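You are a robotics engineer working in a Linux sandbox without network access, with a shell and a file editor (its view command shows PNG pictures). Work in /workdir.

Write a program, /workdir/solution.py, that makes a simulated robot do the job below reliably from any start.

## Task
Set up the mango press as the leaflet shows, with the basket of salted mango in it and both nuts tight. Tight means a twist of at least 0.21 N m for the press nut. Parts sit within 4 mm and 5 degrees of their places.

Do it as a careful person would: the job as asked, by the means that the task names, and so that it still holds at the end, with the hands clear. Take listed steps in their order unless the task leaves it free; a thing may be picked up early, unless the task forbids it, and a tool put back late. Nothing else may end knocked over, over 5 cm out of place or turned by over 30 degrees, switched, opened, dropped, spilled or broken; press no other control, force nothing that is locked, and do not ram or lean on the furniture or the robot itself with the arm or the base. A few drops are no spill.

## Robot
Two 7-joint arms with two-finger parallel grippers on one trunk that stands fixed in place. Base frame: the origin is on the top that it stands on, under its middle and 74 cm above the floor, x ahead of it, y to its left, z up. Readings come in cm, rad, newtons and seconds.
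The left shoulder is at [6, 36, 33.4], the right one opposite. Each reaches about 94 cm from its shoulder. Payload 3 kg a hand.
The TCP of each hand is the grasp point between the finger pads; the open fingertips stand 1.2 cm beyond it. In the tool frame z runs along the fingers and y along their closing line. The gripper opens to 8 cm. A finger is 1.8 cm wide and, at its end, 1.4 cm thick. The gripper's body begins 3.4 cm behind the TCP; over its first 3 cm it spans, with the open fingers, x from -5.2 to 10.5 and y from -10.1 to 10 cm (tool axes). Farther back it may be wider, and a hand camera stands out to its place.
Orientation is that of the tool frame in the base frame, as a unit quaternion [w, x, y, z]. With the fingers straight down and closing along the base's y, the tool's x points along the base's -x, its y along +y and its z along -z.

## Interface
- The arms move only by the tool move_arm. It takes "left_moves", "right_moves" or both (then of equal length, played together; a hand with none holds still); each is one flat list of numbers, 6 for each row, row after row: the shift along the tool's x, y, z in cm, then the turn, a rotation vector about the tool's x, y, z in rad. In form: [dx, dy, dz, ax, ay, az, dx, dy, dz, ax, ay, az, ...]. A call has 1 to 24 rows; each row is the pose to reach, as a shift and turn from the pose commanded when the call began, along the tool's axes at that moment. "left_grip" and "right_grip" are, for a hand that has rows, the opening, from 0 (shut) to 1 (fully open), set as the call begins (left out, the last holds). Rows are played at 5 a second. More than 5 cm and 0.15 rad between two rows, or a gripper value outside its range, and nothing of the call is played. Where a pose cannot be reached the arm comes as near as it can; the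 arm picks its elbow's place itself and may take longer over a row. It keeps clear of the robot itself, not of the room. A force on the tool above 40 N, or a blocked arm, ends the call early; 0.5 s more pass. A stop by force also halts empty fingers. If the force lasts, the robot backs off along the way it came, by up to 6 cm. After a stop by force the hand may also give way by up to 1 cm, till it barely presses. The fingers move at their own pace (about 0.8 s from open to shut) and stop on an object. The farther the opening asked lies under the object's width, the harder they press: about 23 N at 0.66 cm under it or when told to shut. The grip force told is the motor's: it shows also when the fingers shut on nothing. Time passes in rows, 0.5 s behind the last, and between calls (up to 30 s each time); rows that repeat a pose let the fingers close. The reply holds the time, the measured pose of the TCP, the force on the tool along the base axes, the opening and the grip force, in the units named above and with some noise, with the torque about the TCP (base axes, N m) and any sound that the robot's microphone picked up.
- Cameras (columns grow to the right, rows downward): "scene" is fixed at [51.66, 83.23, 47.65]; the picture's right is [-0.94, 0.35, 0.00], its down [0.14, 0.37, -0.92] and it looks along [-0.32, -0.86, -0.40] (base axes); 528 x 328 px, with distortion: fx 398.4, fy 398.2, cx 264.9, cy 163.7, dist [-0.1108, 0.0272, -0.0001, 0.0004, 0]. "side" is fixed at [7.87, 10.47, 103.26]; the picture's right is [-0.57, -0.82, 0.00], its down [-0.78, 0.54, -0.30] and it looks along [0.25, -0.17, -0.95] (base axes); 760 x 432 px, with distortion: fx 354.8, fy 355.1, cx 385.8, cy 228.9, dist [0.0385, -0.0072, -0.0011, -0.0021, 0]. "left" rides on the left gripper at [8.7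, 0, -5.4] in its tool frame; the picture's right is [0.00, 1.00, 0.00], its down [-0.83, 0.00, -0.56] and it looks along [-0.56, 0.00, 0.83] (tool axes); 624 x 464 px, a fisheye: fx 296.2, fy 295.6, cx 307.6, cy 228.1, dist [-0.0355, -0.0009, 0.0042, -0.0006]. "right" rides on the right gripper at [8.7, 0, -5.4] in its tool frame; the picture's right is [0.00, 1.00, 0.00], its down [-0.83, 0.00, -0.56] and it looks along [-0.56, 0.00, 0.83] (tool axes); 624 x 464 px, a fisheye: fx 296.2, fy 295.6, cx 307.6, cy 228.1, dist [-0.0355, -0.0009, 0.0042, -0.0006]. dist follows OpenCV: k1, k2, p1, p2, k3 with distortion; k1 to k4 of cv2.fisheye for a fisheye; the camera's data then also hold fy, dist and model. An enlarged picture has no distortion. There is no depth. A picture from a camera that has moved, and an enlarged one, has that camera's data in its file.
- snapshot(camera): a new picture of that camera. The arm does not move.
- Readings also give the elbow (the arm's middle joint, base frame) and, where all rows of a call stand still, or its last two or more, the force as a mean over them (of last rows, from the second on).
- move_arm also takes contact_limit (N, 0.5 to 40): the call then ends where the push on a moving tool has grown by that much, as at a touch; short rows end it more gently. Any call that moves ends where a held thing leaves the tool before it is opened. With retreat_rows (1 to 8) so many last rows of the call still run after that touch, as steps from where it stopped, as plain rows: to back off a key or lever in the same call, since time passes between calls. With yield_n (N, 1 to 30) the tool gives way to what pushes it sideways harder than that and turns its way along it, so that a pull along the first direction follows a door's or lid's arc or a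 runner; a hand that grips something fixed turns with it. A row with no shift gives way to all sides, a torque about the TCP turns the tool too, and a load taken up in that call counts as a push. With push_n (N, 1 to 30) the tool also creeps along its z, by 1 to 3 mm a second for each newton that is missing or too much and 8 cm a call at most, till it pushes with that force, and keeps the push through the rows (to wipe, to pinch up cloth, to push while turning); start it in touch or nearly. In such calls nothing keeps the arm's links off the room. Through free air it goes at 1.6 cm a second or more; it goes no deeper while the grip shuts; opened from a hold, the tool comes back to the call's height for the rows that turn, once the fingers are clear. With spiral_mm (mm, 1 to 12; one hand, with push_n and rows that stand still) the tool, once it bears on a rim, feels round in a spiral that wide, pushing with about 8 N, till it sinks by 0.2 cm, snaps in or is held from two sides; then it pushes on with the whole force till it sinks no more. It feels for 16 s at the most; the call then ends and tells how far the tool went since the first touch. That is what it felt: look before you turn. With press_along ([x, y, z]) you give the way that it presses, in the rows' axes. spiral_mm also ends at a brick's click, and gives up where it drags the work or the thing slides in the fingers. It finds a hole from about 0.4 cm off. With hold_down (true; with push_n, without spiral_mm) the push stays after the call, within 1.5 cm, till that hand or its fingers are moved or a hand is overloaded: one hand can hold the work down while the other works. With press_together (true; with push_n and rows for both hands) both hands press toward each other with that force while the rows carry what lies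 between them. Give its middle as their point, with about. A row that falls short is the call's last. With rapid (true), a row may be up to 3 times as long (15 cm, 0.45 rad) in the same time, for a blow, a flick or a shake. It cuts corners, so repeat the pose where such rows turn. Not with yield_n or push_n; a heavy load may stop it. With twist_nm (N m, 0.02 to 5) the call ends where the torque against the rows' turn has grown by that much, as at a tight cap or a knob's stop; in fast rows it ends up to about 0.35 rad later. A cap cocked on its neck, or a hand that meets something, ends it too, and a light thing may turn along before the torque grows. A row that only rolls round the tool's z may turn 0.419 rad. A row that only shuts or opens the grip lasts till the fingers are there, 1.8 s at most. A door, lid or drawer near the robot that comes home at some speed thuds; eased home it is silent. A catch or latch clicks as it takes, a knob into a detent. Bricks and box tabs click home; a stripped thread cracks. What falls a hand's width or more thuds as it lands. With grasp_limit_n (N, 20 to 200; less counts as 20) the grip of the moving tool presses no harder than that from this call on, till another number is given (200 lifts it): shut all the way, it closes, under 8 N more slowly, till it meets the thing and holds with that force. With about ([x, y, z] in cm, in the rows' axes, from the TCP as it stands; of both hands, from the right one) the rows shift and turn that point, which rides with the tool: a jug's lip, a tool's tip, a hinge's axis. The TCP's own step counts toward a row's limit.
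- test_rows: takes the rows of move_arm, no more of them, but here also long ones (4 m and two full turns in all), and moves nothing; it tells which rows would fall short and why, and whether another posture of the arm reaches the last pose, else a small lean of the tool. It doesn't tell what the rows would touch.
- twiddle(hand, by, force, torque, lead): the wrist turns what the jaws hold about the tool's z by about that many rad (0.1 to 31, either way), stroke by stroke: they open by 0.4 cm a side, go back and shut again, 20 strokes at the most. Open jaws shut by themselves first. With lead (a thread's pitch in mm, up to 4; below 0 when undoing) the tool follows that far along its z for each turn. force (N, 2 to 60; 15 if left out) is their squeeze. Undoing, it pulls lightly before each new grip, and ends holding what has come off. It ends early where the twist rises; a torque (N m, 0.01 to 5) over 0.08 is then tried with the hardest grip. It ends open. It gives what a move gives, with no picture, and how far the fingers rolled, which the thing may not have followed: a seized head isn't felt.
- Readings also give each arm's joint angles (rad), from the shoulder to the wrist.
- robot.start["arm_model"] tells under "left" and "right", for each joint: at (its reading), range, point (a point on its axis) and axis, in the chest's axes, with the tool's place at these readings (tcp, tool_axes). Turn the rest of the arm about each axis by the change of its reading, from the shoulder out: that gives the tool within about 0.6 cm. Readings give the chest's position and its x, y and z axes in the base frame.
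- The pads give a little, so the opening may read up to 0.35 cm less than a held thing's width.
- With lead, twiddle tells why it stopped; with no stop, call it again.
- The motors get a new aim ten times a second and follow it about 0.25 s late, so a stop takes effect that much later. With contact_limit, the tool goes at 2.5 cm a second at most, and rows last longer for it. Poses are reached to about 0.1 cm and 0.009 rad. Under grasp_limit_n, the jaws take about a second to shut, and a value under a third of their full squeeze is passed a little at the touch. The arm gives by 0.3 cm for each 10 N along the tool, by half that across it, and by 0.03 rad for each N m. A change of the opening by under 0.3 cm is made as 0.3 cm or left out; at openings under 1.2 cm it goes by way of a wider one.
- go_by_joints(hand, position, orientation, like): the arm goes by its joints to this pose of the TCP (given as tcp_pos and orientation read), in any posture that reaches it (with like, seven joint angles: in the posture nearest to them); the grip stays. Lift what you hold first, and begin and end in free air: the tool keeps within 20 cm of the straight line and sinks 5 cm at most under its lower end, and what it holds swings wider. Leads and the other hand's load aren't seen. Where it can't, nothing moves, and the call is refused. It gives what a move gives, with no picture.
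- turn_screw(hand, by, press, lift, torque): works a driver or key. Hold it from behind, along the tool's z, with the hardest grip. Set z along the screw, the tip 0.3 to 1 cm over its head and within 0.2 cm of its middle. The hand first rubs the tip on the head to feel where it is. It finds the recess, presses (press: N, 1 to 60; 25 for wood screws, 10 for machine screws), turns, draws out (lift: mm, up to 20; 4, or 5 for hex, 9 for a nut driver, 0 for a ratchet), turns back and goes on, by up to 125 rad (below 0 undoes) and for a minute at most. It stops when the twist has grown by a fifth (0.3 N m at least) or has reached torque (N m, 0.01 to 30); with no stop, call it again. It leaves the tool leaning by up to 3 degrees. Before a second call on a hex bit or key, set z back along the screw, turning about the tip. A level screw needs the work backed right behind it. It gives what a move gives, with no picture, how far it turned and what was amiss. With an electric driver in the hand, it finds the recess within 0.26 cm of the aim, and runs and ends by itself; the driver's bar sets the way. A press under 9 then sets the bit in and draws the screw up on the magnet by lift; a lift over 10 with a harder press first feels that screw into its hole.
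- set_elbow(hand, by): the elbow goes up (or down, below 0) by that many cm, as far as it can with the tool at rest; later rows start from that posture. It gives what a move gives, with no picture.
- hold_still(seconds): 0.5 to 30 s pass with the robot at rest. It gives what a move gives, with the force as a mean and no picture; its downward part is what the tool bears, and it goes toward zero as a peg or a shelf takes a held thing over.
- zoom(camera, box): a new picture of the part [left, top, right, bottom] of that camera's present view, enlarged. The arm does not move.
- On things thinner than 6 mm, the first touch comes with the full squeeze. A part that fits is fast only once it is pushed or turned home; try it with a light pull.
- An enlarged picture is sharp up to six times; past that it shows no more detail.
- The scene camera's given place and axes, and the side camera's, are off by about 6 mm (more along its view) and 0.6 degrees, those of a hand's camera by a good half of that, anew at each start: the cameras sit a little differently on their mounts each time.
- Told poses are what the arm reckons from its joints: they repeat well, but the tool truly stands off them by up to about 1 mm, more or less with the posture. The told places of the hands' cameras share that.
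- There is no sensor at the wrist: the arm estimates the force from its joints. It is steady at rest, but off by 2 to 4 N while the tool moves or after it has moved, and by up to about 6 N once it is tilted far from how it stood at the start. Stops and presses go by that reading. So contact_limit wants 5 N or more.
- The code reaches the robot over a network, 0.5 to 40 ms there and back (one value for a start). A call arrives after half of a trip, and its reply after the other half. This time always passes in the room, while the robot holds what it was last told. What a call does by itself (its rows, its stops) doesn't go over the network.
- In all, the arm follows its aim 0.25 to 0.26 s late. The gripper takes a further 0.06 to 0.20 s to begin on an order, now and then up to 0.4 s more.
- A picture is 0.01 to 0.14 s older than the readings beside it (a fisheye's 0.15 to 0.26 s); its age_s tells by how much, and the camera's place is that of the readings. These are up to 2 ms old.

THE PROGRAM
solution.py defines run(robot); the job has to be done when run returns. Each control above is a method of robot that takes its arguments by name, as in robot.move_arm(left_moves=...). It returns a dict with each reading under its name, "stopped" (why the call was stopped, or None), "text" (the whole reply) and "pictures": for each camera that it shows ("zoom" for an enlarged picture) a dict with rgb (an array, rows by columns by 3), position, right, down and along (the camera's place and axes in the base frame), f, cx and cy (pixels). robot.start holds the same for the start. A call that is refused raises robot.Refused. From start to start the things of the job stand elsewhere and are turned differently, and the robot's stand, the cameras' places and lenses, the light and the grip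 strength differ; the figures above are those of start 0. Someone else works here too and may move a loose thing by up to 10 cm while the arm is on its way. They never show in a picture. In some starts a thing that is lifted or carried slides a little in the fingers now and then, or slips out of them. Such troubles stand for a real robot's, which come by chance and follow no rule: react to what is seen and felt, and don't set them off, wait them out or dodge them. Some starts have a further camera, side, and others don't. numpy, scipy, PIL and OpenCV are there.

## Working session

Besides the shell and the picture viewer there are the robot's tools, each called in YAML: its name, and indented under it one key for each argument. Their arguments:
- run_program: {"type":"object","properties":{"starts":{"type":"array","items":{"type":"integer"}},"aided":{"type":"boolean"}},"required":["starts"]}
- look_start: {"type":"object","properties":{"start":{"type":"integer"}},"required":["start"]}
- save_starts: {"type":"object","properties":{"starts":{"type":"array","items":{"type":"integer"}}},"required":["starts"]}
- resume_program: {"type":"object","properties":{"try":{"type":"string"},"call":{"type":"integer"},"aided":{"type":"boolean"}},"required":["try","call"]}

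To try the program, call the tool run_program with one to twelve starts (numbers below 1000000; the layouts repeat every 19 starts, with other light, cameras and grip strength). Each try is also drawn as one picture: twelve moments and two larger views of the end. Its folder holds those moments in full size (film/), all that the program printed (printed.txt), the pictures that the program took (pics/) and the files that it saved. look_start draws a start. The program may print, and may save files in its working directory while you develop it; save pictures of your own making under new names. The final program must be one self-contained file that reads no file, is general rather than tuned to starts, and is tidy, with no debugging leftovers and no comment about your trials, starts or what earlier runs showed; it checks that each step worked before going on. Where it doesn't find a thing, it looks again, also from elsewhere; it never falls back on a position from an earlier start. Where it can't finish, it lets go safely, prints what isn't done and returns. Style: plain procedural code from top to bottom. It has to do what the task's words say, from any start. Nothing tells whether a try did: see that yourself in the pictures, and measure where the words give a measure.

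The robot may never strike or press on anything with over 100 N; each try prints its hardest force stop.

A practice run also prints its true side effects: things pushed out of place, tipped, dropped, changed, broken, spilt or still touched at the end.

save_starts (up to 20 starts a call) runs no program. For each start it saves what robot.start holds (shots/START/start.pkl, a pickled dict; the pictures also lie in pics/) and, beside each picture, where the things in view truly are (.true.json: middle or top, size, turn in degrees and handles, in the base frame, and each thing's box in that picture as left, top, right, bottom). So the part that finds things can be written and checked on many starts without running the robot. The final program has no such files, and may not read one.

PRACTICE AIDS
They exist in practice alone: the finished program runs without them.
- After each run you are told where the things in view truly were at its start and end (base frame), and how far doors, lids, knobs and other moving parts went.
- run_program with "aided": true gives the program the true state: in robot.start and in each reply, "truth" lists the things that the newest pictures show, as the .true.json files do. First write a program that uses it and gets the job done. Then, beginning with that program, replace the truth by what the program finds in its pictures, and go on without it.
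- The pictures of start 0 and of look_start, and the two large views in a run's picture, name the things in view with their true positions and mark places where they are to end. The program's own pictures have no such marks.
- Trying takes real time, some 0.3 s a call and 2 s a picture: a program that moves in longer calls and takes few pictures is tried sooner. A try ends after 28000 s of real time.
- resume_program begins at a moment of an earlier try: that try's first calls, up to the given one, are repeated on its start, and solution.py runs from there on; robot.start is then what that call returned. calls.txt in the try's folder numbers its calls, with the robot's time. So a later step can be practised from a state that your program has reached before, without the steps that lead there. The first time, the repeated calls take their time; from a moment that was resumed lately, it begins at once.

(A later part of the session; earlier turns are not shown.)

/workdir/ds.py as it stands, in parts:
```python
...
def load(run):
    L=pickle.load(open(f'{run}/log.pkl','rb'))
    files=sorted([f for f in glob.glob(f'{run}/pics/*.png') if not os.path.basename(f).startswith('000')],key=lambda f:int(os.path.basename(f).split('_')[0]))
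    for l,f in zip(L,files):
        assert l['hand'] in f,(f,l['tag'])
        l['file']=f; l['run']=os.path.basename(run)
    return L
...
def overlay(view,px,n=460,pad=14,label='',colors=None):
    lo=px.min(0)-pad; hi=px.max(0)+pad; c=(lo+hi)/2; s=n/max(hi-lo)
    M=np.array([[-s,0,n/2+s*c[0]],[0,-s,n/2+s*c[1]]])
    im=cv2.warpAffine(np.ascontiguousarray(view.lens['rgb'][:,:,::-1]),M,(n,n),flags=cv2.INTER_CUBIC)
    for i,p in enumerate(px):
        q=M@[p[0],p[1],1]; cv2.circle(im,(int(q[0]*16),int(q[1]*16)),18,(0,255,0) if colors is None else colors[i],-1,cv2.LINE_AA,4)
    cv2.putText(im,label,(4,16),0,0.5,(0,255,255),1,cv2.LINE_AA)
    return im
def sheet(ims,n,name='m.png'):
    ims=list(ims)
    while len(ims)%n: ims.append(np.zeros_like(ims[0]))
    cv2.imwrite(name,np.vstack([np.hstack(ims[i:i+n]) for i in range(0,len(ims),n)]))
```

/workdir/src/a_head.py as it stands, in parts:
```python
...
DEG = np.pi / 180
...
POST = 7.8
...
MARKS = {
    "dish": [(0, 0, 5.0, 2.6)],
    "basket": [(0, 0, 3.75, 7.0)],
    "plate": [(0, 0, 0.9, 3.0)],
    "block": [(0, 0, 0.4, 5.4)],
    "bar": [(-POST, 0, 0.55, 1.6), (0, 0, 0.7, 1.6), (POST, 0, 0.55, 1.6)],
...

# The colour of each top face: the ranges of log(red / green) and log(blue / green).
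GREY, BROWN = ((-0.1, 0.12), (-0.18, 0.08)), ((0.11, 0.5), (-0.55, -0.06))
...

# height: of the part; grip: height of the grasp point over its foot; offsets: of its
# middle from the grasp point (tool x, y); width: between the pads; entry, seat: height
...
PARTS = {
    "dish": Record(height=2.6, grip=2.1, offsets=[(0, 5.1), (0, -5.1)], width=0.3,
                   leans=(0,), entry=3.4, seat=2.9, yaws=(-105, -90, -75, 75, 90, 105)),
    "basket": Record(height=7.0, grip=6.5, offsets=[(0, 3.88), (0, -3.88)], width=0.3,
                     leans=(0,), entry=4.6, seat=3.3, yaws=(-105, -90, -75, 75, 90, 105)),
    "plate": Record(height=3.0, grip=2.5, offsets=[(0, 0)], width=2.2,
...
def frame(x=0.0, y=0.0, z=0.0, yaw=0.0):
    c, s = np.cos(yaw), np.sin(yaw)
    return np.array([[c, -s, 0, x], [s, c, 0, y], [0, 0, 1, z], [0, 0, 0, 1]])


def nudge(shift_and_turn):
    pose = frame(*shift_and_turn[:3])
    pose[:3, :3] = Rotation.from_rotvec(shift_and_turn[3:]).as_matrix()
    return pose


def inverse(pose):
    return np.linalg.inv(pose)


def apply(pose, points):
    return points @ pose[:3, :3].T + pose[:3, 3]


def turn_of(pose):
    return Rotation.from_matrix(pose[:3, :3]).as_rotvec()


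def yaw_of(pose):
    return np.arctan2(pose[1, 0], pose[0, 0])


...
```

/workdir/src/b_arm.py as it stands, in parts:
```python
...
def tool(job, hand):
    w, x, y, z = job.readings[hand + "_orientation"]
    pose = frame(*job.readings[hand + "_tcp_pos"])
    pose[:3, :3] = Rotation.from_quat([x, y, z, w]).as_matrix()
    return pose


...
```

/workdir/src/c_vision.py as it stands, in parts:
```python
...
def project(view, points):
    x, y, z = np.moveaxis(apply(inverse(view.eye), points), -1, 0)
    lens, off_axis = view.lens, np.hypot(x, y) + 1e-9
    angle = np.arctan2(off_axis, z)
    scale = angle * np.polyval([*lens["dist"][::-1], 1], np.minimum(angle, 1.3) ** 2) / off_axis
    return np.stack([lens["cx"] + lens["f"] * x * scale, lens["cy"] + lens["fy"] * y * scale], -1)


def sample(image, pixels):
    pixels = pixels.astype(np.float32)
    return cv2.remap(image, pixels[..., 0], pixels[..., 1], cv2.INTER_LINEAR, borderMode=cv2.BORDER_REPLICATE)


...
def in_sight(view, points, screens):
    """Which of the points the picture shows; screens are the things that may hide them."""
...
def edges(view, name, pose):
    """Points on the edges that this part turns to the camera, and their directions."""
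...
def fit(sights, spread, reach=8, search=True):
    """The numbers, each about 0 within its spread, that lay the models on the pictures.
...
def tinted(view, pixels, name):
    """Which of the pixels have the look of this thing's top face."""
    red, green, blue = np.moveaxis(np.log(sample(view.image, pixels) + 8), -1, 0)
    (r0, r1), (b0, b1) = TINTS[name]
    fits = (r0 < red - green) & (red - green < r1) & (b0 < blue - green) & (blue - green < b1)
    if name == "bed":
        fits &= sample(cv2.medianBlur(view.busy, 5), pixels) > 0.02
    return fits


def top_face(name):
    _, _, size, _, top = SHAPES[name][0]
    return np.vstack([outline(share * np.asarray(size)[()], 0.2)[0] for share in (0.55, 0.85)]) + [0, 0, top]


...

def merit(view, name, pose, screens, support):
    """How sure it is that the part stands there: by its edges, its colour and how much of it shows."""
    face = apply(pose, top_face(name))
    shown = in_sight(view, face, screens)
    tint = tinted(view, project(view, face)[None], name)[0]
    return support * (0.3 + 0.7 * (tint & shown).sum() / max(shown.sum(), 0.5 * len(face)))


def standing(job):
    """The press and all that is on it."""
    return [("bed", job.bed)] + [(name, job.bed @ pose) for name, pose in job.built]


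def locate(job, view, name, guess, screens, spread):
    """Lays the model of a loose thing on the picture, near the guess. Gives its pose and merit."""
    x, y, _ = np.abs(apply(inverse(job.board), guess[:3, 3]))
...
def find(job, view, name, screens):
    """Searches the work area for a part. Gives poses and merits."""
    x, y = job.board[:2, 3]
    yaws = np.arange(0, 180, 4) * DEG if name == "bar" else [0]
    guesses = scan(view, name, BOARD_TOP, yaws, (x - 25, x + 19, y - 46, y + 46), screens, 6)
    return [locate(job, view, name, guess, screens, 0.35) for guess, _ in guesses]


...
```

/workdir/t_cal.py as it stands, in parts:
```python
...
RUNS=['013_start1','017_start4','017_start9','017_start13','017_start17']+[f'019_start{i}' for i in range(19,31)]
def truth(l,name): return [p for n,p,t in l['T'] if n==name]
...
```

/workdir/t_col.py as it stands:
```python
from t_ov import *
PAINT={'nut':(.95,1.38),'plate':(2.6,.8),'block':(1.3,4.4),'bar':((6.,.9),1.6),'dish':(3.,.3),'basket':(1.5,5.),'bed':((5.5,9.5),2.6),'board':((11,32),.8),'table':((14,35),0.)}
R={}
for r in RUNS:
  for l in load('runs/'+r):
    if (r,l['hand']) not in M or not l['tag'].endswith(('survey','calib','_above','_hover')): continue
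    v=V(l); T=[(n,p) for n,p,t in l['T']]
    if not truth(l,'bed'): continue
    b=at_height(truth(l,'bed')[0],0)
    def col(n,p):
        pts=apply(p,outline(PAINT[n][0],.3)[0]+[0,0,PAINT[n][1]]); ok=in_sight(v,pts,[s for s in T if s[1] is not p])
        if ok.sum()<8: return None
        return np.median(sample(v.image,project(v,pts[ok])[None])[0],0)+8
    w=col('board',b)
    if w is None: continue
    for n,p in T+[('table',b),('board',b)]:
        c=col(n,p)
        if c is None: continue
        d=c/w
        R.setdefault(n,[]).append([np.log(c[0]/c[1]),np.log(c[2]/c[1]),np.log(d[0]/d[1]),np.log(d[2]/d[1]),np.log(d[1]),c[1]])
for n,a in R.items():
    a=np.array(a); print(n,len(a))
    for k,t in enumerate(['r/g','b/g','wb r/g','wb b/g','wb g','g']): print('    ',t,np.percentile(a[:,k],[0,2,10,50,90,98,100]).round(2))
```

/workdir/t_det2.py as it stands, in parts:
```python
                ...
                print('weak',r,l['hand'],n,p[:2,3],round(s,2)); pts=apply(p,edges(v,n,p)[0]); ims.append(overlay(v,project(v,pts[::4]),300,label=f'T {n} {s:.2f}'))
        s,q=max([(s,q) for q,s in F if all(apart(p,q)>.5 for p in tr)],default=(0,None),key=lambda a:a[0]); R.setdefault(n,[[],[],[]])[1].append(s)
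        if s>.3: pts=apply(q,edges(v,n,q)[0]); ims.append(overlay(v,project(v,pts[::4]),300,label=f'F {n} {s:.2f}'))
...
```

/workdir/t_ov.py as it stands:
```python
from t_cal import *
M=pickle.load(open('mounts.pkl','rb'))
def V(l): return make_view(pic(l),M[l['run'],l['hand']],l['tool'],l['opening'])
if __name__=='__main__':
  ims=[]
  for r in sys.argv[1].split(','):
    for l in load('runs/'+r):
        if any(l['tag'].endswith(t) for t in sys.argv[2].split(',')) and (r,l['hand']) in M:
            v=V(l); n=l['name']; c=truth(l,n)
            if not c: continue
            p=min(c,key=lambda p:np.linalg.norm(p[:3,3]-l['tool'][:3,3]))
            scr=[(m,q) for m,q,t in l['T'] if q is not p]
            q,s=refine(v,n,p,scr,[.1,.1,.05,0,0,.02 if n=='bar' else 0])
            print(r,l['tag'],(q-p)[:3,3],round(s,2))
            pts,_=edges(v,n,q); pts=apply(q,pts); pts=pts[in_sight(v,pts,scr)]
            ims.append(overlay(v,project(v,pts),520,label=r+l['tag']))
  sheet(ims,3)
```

View /workdir/m.png

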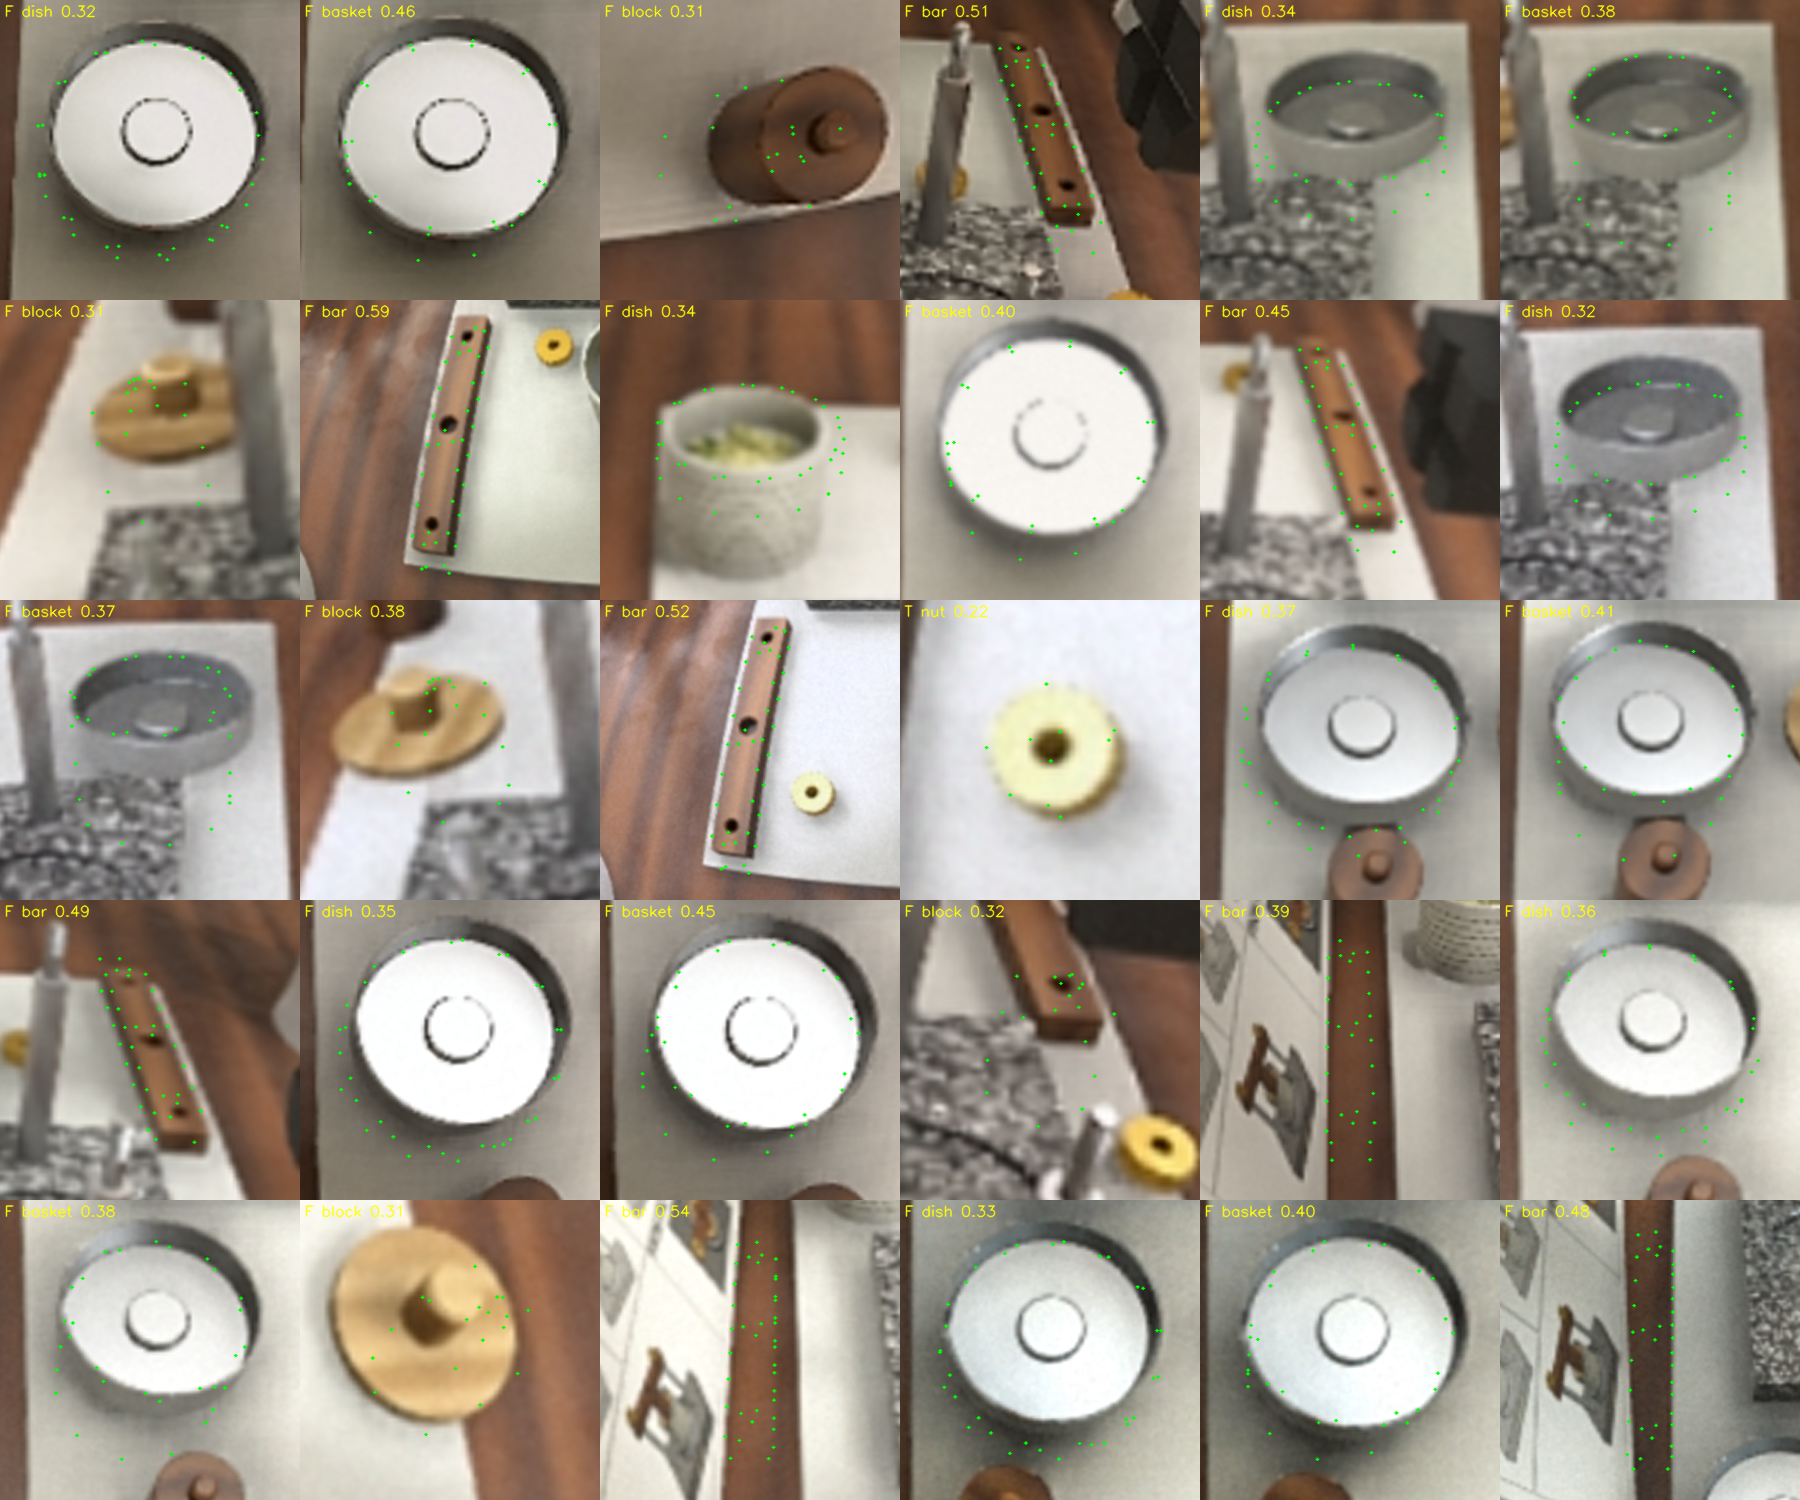

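```bash
cd /workdir && sed -i "s|R.setdefault(n,\[\]).append(\[np.log(c\[0\]/c\[1\]).*|R.setdefault(n,[]).append([np.degrees(np.arctan2(-np.log(c[2]/c[1]),np.log(c[0]/c[1]))),np.hypot(np.log(c[2]/c[1]),np.log(c[0]/c[1]))])|; s|\['r/g','b/g','wb r/g','wb b/g','wb g','g'\]|['hue','sat']|" t_col.py && python3 t_col.py
```

```text
dish 132
     hue [-179.32 -176.75 -153.32   60.81  137.03  178.42  179.23]
     sat [0.   0.   0.02 0.05 0.08 0.12 0.13]
basket 138
     hue [ 62.36  78.5   82.96  87.89  94.69  96.7  107.59]
     sat [0.1  0.11 0.26 0.45 0.53 0.57 0.59]
plate 125
     hue [53.17 56.44 59.18 62.15 65.64 67.77 68.05]
     sat [0.29 0.32 0.37 0.45 0.55 0.6  0.62]
block 101
     hue [12.13 31.58 36.44 43.77 47.36 49.5  49.76]
     sat [0.07 0.22 0.31 0.47 0.56 0.61 0.61]
bar 114
     hue [21.87 24.19 36.54 42.42 46.17 48.49 52.12]
     sat [0.14 0.17 0.27 0.45 0.52 0.55 0.58]
nut 221
     hue [-47.23  68.81  72.6   75.6   79.89  89.76  92.03]
     sat [0.   0.29 0.61 0.93 1.03 1.06 1.09]
bed 164
     hue [-168.97 -151.45   12.37   61.74  119.49  165.74  179.23]
     sat [0.01 0.01 0.02 0.06 0.11 0.15 0.16]
table 174
     hue [23.92 27.65 31.05 37.39 40.93 44.37 46.55]
     sat [0.22 0.3  0.36 0.43 0.5  0.52 0.53]
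board 174
     hue [-178.39 -170.43   32.51   67.85  136.31  164.02  179.91]
     sat [0.   0.   0.01 0.06 0.09 0.12 0.12]
```

```bash
cd /workdir && python3 - <<'E'
p='src/a_head.py'; s=open(p).read()
a=s.index('# The colour of each top face'); b=s.index('# height: of the part;')
s=s[:a]+'''# The colour seen from above: the ranges of its hue (degrees from red) and its saturation.
GREY, BROWN = ((-180, 180), (0, 0.18)), ((15, 54), (0.14, 2))
TINTS = {"bed": GREY, "dish": GREY, "basket": ((72, 150), (0.2, 2)), "plate": ((52, 71), (0.24, 2)),
         "block": BROWN, "bar": BROWN, "nut": ((66, 100), (0.2, 2))}

'''+s[b:]
open(p,'w').write(s)
p='src/c_vision.py'; s=open(p).read()
s=s.replace('''    (r0, r1), (b0, b1) = TINTS[name]
    fits = (r0 < red - green) & (red - green < r1) & (b0 < blue - green) & (blue - green < b1)
''','''    hue, saturation = np.arctan2(green - blue, red - green) / DEG, np.hypot(green - blue, red - green)
    (h0, h1), (s0, s1) = TINTS[name]
    fits = (h0 <= hue) & (hue <= h1) & (s0 <= saturation) & (saturation <= s1)
''')
a=s.index('def merit('); b=s.index('def standing(')
s=s[:a]+'''def merit(view, name, pose, screens, support):
    """How sure it is that the thing stands there: by its edges, its colour and its dark holes."""
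    face = apply(pose, top_face(name))
    shown, pixels = in_sight(view, face, screens), project(view, face)[None]
    share = (tinted(view, pixels, name)[0] & shown).sum() / max(shown.sum(), 0.5 * len(face))
    sure = support * min(1, 0.2 + share * (2 if name == "basket" else 1))
    if name in ("bar", "nut"):
        holes = apply(pose, np.array([(x, y, z) for x, y, _, z in MARKS[name]]))
        brightness = sample(view.image, project(view, holes)[None])[0].mean(-1)
        dark = brightness < 0.75 * np.median(sample(view.image, pixels).mean(-1))
        sure *= 0.3 + 0.7 * dark.mean()
    return sure


'''+s[b:]
open(p,'w').write(s)
E
sed -i 's/apart(p,q)>.5 for p in tr/apart(p,q)>2 for p in tr/' t_det2.py; python3 t_det2.py survey; cp m.png m2.png; python3 t_det2.py _above,_hover
```

```text
weak 017_start4 right nut [ 29.5 -23.6] 0.34
dish true [0.45 0.46 0.46 0.47 0.47] 0.51 false [0.44 0.42 0.42 0.41 0.39] err [0.19 0.17 0.16]
basket true [0.44 0.45 0.46 0.5  0.52] 0.53 false [0.33 0.21 0.21 0.21 0.2 ] err [0.16 0.12 0.11]
plate true [0.65 0.67 0.69 0.69 0.72] 0.73 false [0.32 0.27 0.27 0.26 0.26] err [0.17 0.17 0.15]
block true [0.47 0.47 0.52 0.53 0.53] 0.6 false [0.36 0.34 0.33 0.33 0.32] err [0.25 0.22 0.21]
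bar true [0.67 0.69 0.7  0.7  0.7 ] 0.72 false [0.45 0.44 0.43 0.43 0.42] err [0.18 0.15 0.14]
nut true [0.34 0.44 0.47 0.65 0.67] 0.75 false [0.38 0.37 0.36 0.36 0.35] err [0.18 0.15 0.14]
58.913037061691284
weak 017_start4 right nut [ 39.  -26.3] 0.22
dish true [0.56 0.56 0.58 0.59 0.6 ] 0.59 false [0.6  0.49 0.27 0.26 0.24] err [0.16 0.11 0.1 ]
basket true [0.36 0.53 0.55 0.57 0.58] 0.59 false [0.18 0.17 0.17 0.15 0.14] err [0.12 0.12 0.11]
plate true [0.58 0.6  0.6  0.6  0.61] 0.61 false [0.13 0.12 0.11 0.1  0.06] err [0.14 0.13 0.13]
block true [0.6  0.63 0.66 0.69] 0.64 false [0.21 0.17 0.16 0.16] err [0.15 0.11 0.07]
bar true [0.74 0.75 0.76 0.78 0.79] 0.77 false [0.52 0.49 0.45 0.44 0.4 ] err [0.14 0.13 0.09]
nut true [0.22 0.58 0.58 0.59 0.6 ] 0.62 false [0.08 0.02 0.02 0.02 0.02] err [0.11 0.11 0.11]
17.070591926574707
```

View /workdir/m2.png

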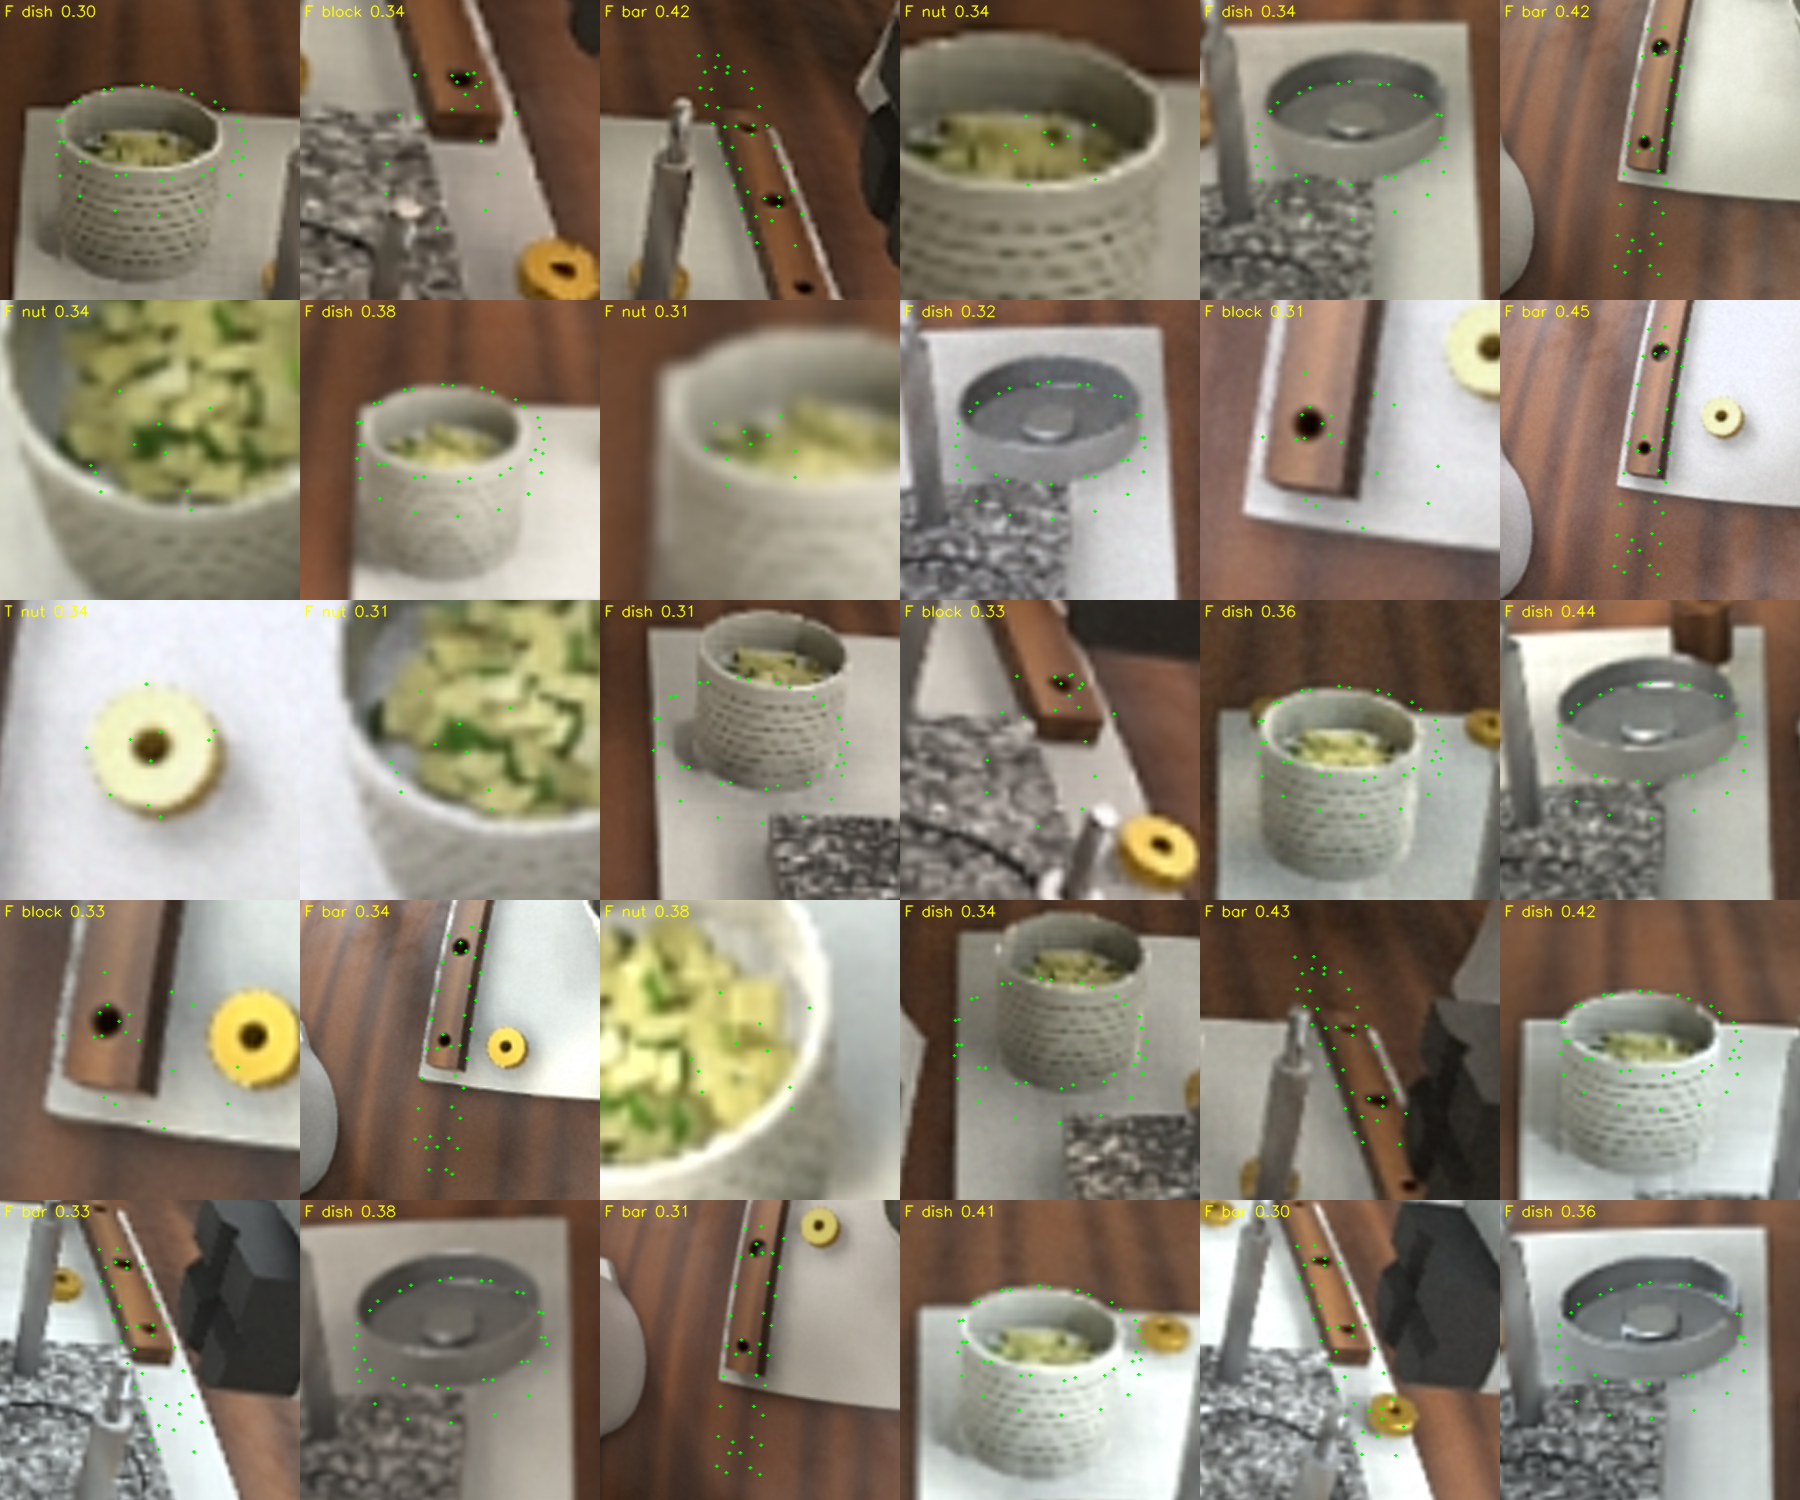

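View /workdir/m.png

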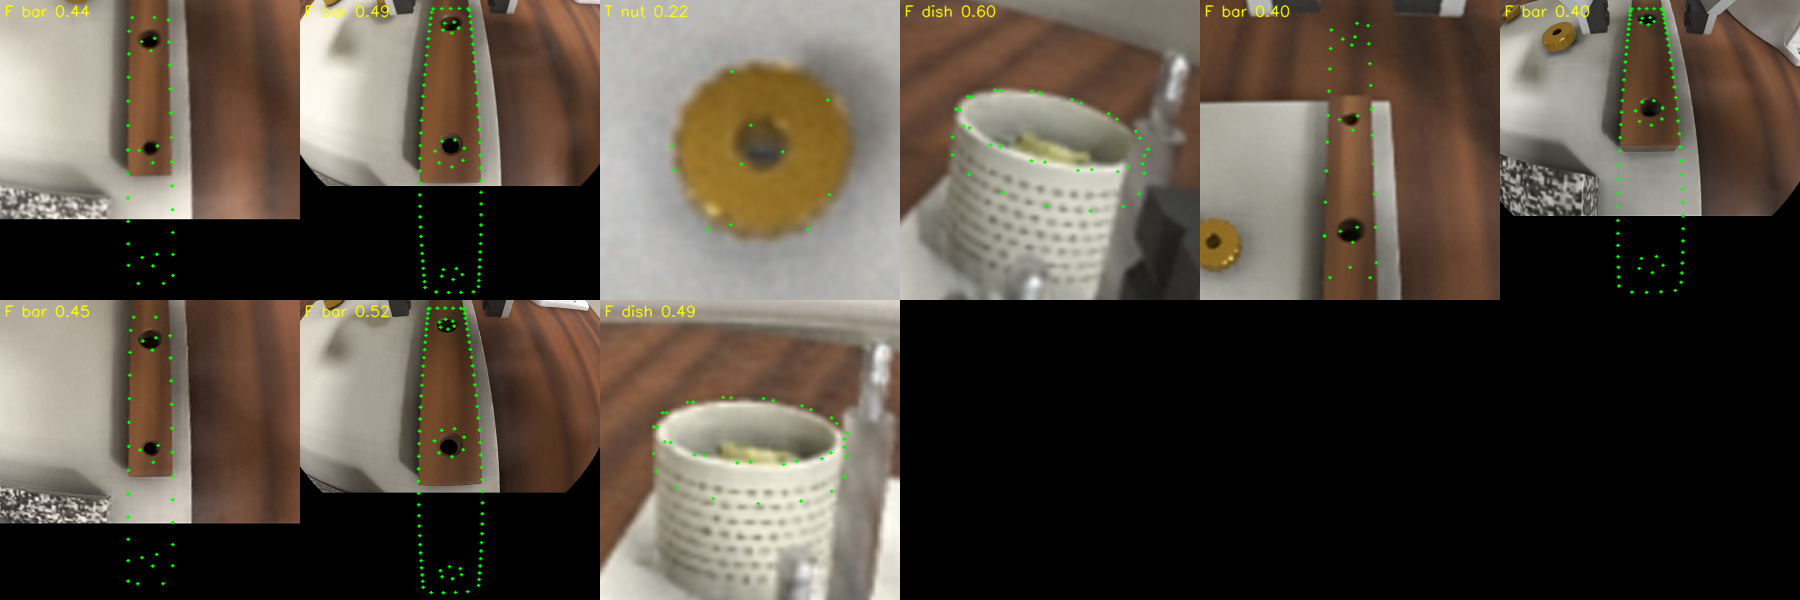

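```bash
cd /workdir && python3 - <<'E'
p='src/c_vision.py'; s=open(p).read()
s=s.replace('''        brightness = sample(view.image, project(view, holes)[None])[0].mean(-1)
        dark = brightness < 0.75 * np.median(sample(view.image, pixels).mean(-1))
        sure *= 0.3 + 0.7 * dark.mean()
''','''        red = view.image[..., 0]
        dark = sample(red, project(view, holes)[None]) < 0.8 * np.median(sample(red, pixels))
        sure *= 0.3 + 0.7 * dark.mean()
''')
s=s.replace('''    return [locate(job, view, name, guess, screens, 0.35) for guess, _ in guesses]
''','''    found = []
    for guess, _ in guesses:
        pose, sure = locate(job, view, name, guess, screens, 0.35)
        ray = view.eye[:3, 3] - pose[:3, 3]
        found.append((pose, sure * min(1, ray[2] / np.linalg.norm(ray) / 0.7) ** 2))
    return found
''')
s+='''def see_press(job, view, screens):
    """Lays the model of the press as built so far on the picture. Gives the bed's pose and the support."""
    things = standing(job)
    sights = [(view, name, lambda t, pose=pose: job.bed @ nudge(t) @ inverse(job.bed) @ pose,
               screens + [thing for thing in things if thing[1] is not pose]) for name, pose in things]
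    t, support, _ = fit(sights, [0.15, 0.15, 0.06, 0.001, 0.001, 0.008], 8)
    return job.bed @ nudge(t), support


def see_held(view, name, hold):
    """How the part lies in the fingers, and the fit's support."""
    turn = 0.03 if name == "bar" else 1e-5
    t, support, _ = fit([(view, name, lambda t: view.tool @ frame(*t[:3]) @ nudge(np.r_[0, 0, 0, t[3:]]) @ hold, [])],
                        [0.15, 0.08, 0.3, 0.004, 0.02, turn], 18)
    return nudge(t) @ hold, support


'''
open(p,'w').write(s)
E
cat > t_held.py <<'E'
from t_ov import *
rng=np.random.default_rng(1); ims=[]
for r in RUNS[:5]:
  for l in load('runs/'+r):
    if not l['tag'].endswith(tuple(sys.argv[1].split(','))) or (r,l['hand']) not in M: continue
    v=V(l); n=l['name']; c=truth(l,n)
    if not c: continue
    p=min(c,key=lambda p:np.linalg.norm(p[:3,3]-l['tool'][:3,3]))
    bed=(truth(l,'bed') or [l['bed']])[0]
    job=Record(bed=bed@frame(*rng.normal(size=2)*.1),built=l['built'])
    hold=frame(*rng.normal(size=2)*[.1,.05],-0.4*rng.integers(2))@l['hold']
    h,s=see_held(v,n,hold); q=v.tool@h
    b,sb=see_press(job,v,[(n,q)])
    R=v.tool[:3,:3].T
    e=R@(q-p)[:3,3]; off=np.array([0,0,PARTS[n].entry-.8]) 
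    if n=='nut': off[1]=np.sign(p[1,3]-bed[1,3])*POST
    eb=R@(apply(b,off)-apply(bed,off))
    print(r[4:],l['hand'][0],l['tag'].ljust(12),'held',e.round(2),'tilt',(turn_of(h@inverse(l['hold']))/DEG).round(1),round(s,2),'press',eb.round(2),round(yaw_of(b@inverse(bed))/DEG,1),round(sb,2),'rel',(e-eb).round(2))
    if r==sys.argv[2]:
        job.bed=b; T=standing(job)+[(n,q)]; P=[]
        for m,pp in T:
            pts=apply(pp,edges(v,m,pp)[0]); P.append(pts[in_sight(v,pts,[t for t in T if t[1] is not pp])])
        ims.append(overlay(v,project(v,np.vstack(P)),620,label=l['tag']))
sheet(ims[:9],3)
E
python3 t_held.py _near 017_start4
```

```text
start1 r dish_near    held [-0.02  0.05  0.08] tilt [-0.1  0.1 -0. ] 0.69 press [-0.04  0.05 -0.08] 0.1 0.71 rel [0.02 0.   0.16]
start1 r basket_near  held [0.   0.01 0.04] tilt [ 0.1 -0.   0. ] 0.63 press [0.01 0.01 0.  ] -0.1 0.55 rel [-0.01 -0.    0.03]
start1 r plate_near   held [-0.07  0.02  0.05] tilt [0.2 0.  0. ] 0.65 press [ 0.01  0.02 -0.01] 0.1 0.53 rel [-0.08 -0.    0.05]
start1 r block_near   held [-0.04  0.03  0.1 ] tilt [ 0.1  1.5 -0. ] 0.54 press [ 0.01 -0.01  0.01] 0.1 0.54 rel [-0.06  0.04  0.09]
start4 r dish_near    held [-0.05 -0.13  0.15] tilt [-0.1  0.1 -0. ] 0.71 press [ 0.02 -0.1  -0.07] 0.0 0.73 rel [-0.06 -0.03  0.22]
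start4 r basket_near  held [-0.02 -0.14 -0.  ] tilt [-0.1 -0.1  0. ] 0.67 press [ 0.02 -0.14  0.03] 0.2 0.55 rel [-0.05  0.   -0.03]
start4 r plate_near   held [-0.   -0.05 -0.04] tilt [ 0.1 -0.3 -0. ] 0.62 press [ 0.1  -0.07  0.02] -0.1 0.49 rel [-0.1   0.01 -0.06]
start4 r block_near   held [ 0.08 -0.03  0.05] tilt [ 0.1  1.3 -0. ] 0.56 press [ 0.1  -0.06 -0.06] 0.2 0.5 rel [-0.02  0.04  0.1 ]
start4 l bar_near     held [0.02 0.06 0.1 ] tilt [-0.   0.2 -0.2] 0.71 press [-0.02  0.02 -0.02] 0.2 0.71 rel [0.04 0.03 0.12]
start4 l nut_near     held [-0.09  0.03  0.01] tilt [ 0.  -0.4  0. ] 0.6 press [-0.   -0.02  0.06] 0.1 0.53 rel [-0.09  0.05 -0.05]
start4 r nut_near     held [-0.02 -0.11  0.08] tilt [-0.   0.2  0. ] 0.62 press [ 0.08 -0.12  0.03] -0.1 0.53 rel [-0.1   0.01  0.05]
start9 l dish_near    held [-0.01 -0.06  0.09] tilt [0.2 0.4 0. ] 0.76 press [-0.04 -0.04 -0.1 ] -0.0 0.74 rel [ 0.02 -0.02  0.19]
start9 l basket_near  held [-0.11 -0.06 -0.03] tilt [ 0.2 -0.5  0. ] 0.67 press [-0.02 -0.11  0.08] -0.0 0.62 rel [-0.09  0.05 -0.11]
start9 l bar_near     held [-0.08 -0.05  0.07] tilt [0.  0.1 0.3] 0.59 press [-0.04 -0.07 -0.04] 0.0 0.74 rel [-0.04  0.01  0.11]
start9 l nut_near     held [-0.15  0.02  0.01] tilt [-0.  -0.6 -0. ] 0.67 press [-0.14 -0.07  0.07] -0.4 0.59 rel [-0.01  0.09 -0.06]
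start13 l basket_near  held [ 0.09 -0.13 -0.03] tilt [ 0.2 -0.2 -0. ] 0.65 press [ 0.1  -0.05 -0.09] 0.1 0.64 rel [-0.01 -0.08  0.06]
start13 l bar_near     held [ 0.05 -0.12  0.02] tilt [0.  0.5 0.1] 0.7 press [ 0.1  -0.03 -0.01] 0.0 0.79 rel [-0.05 -0.09  0.03]
start13 l nut_near     held [ 0.01 -0.04 -0.02] tilt [ 0. -0.  0.] 0.64 press [ 0.11 -0.03 -0.01] -0.0 0.59 rel [-0.1  -0.01 -0.01]
start13 l nut_near     held [-0.01 -0.1  -0.  ] tilt [-0.   0.7 -0. ] 0.64 press [ 0.07 -0.07  0.09] 0.1 0.6 rel [-0.08 -0.03 -0.09]
start17 l dish_near    held [-0.04 -0.01  0.07] tilt [ 0.1 -0.   0. ] 0.74 press [-0.   -0.04 -0.1 ] 0.0 0.75 rel [-0.04  0.03  0.17]
start17 l basket_near  held [-0.06 -0.03 -0.02] tilt [ 0.2 -0.5  0. ] 0.66 press [ 0.   -0.03 -0.04] 0.2 0.62 rel [-0.07 -0.01  0.02]
```

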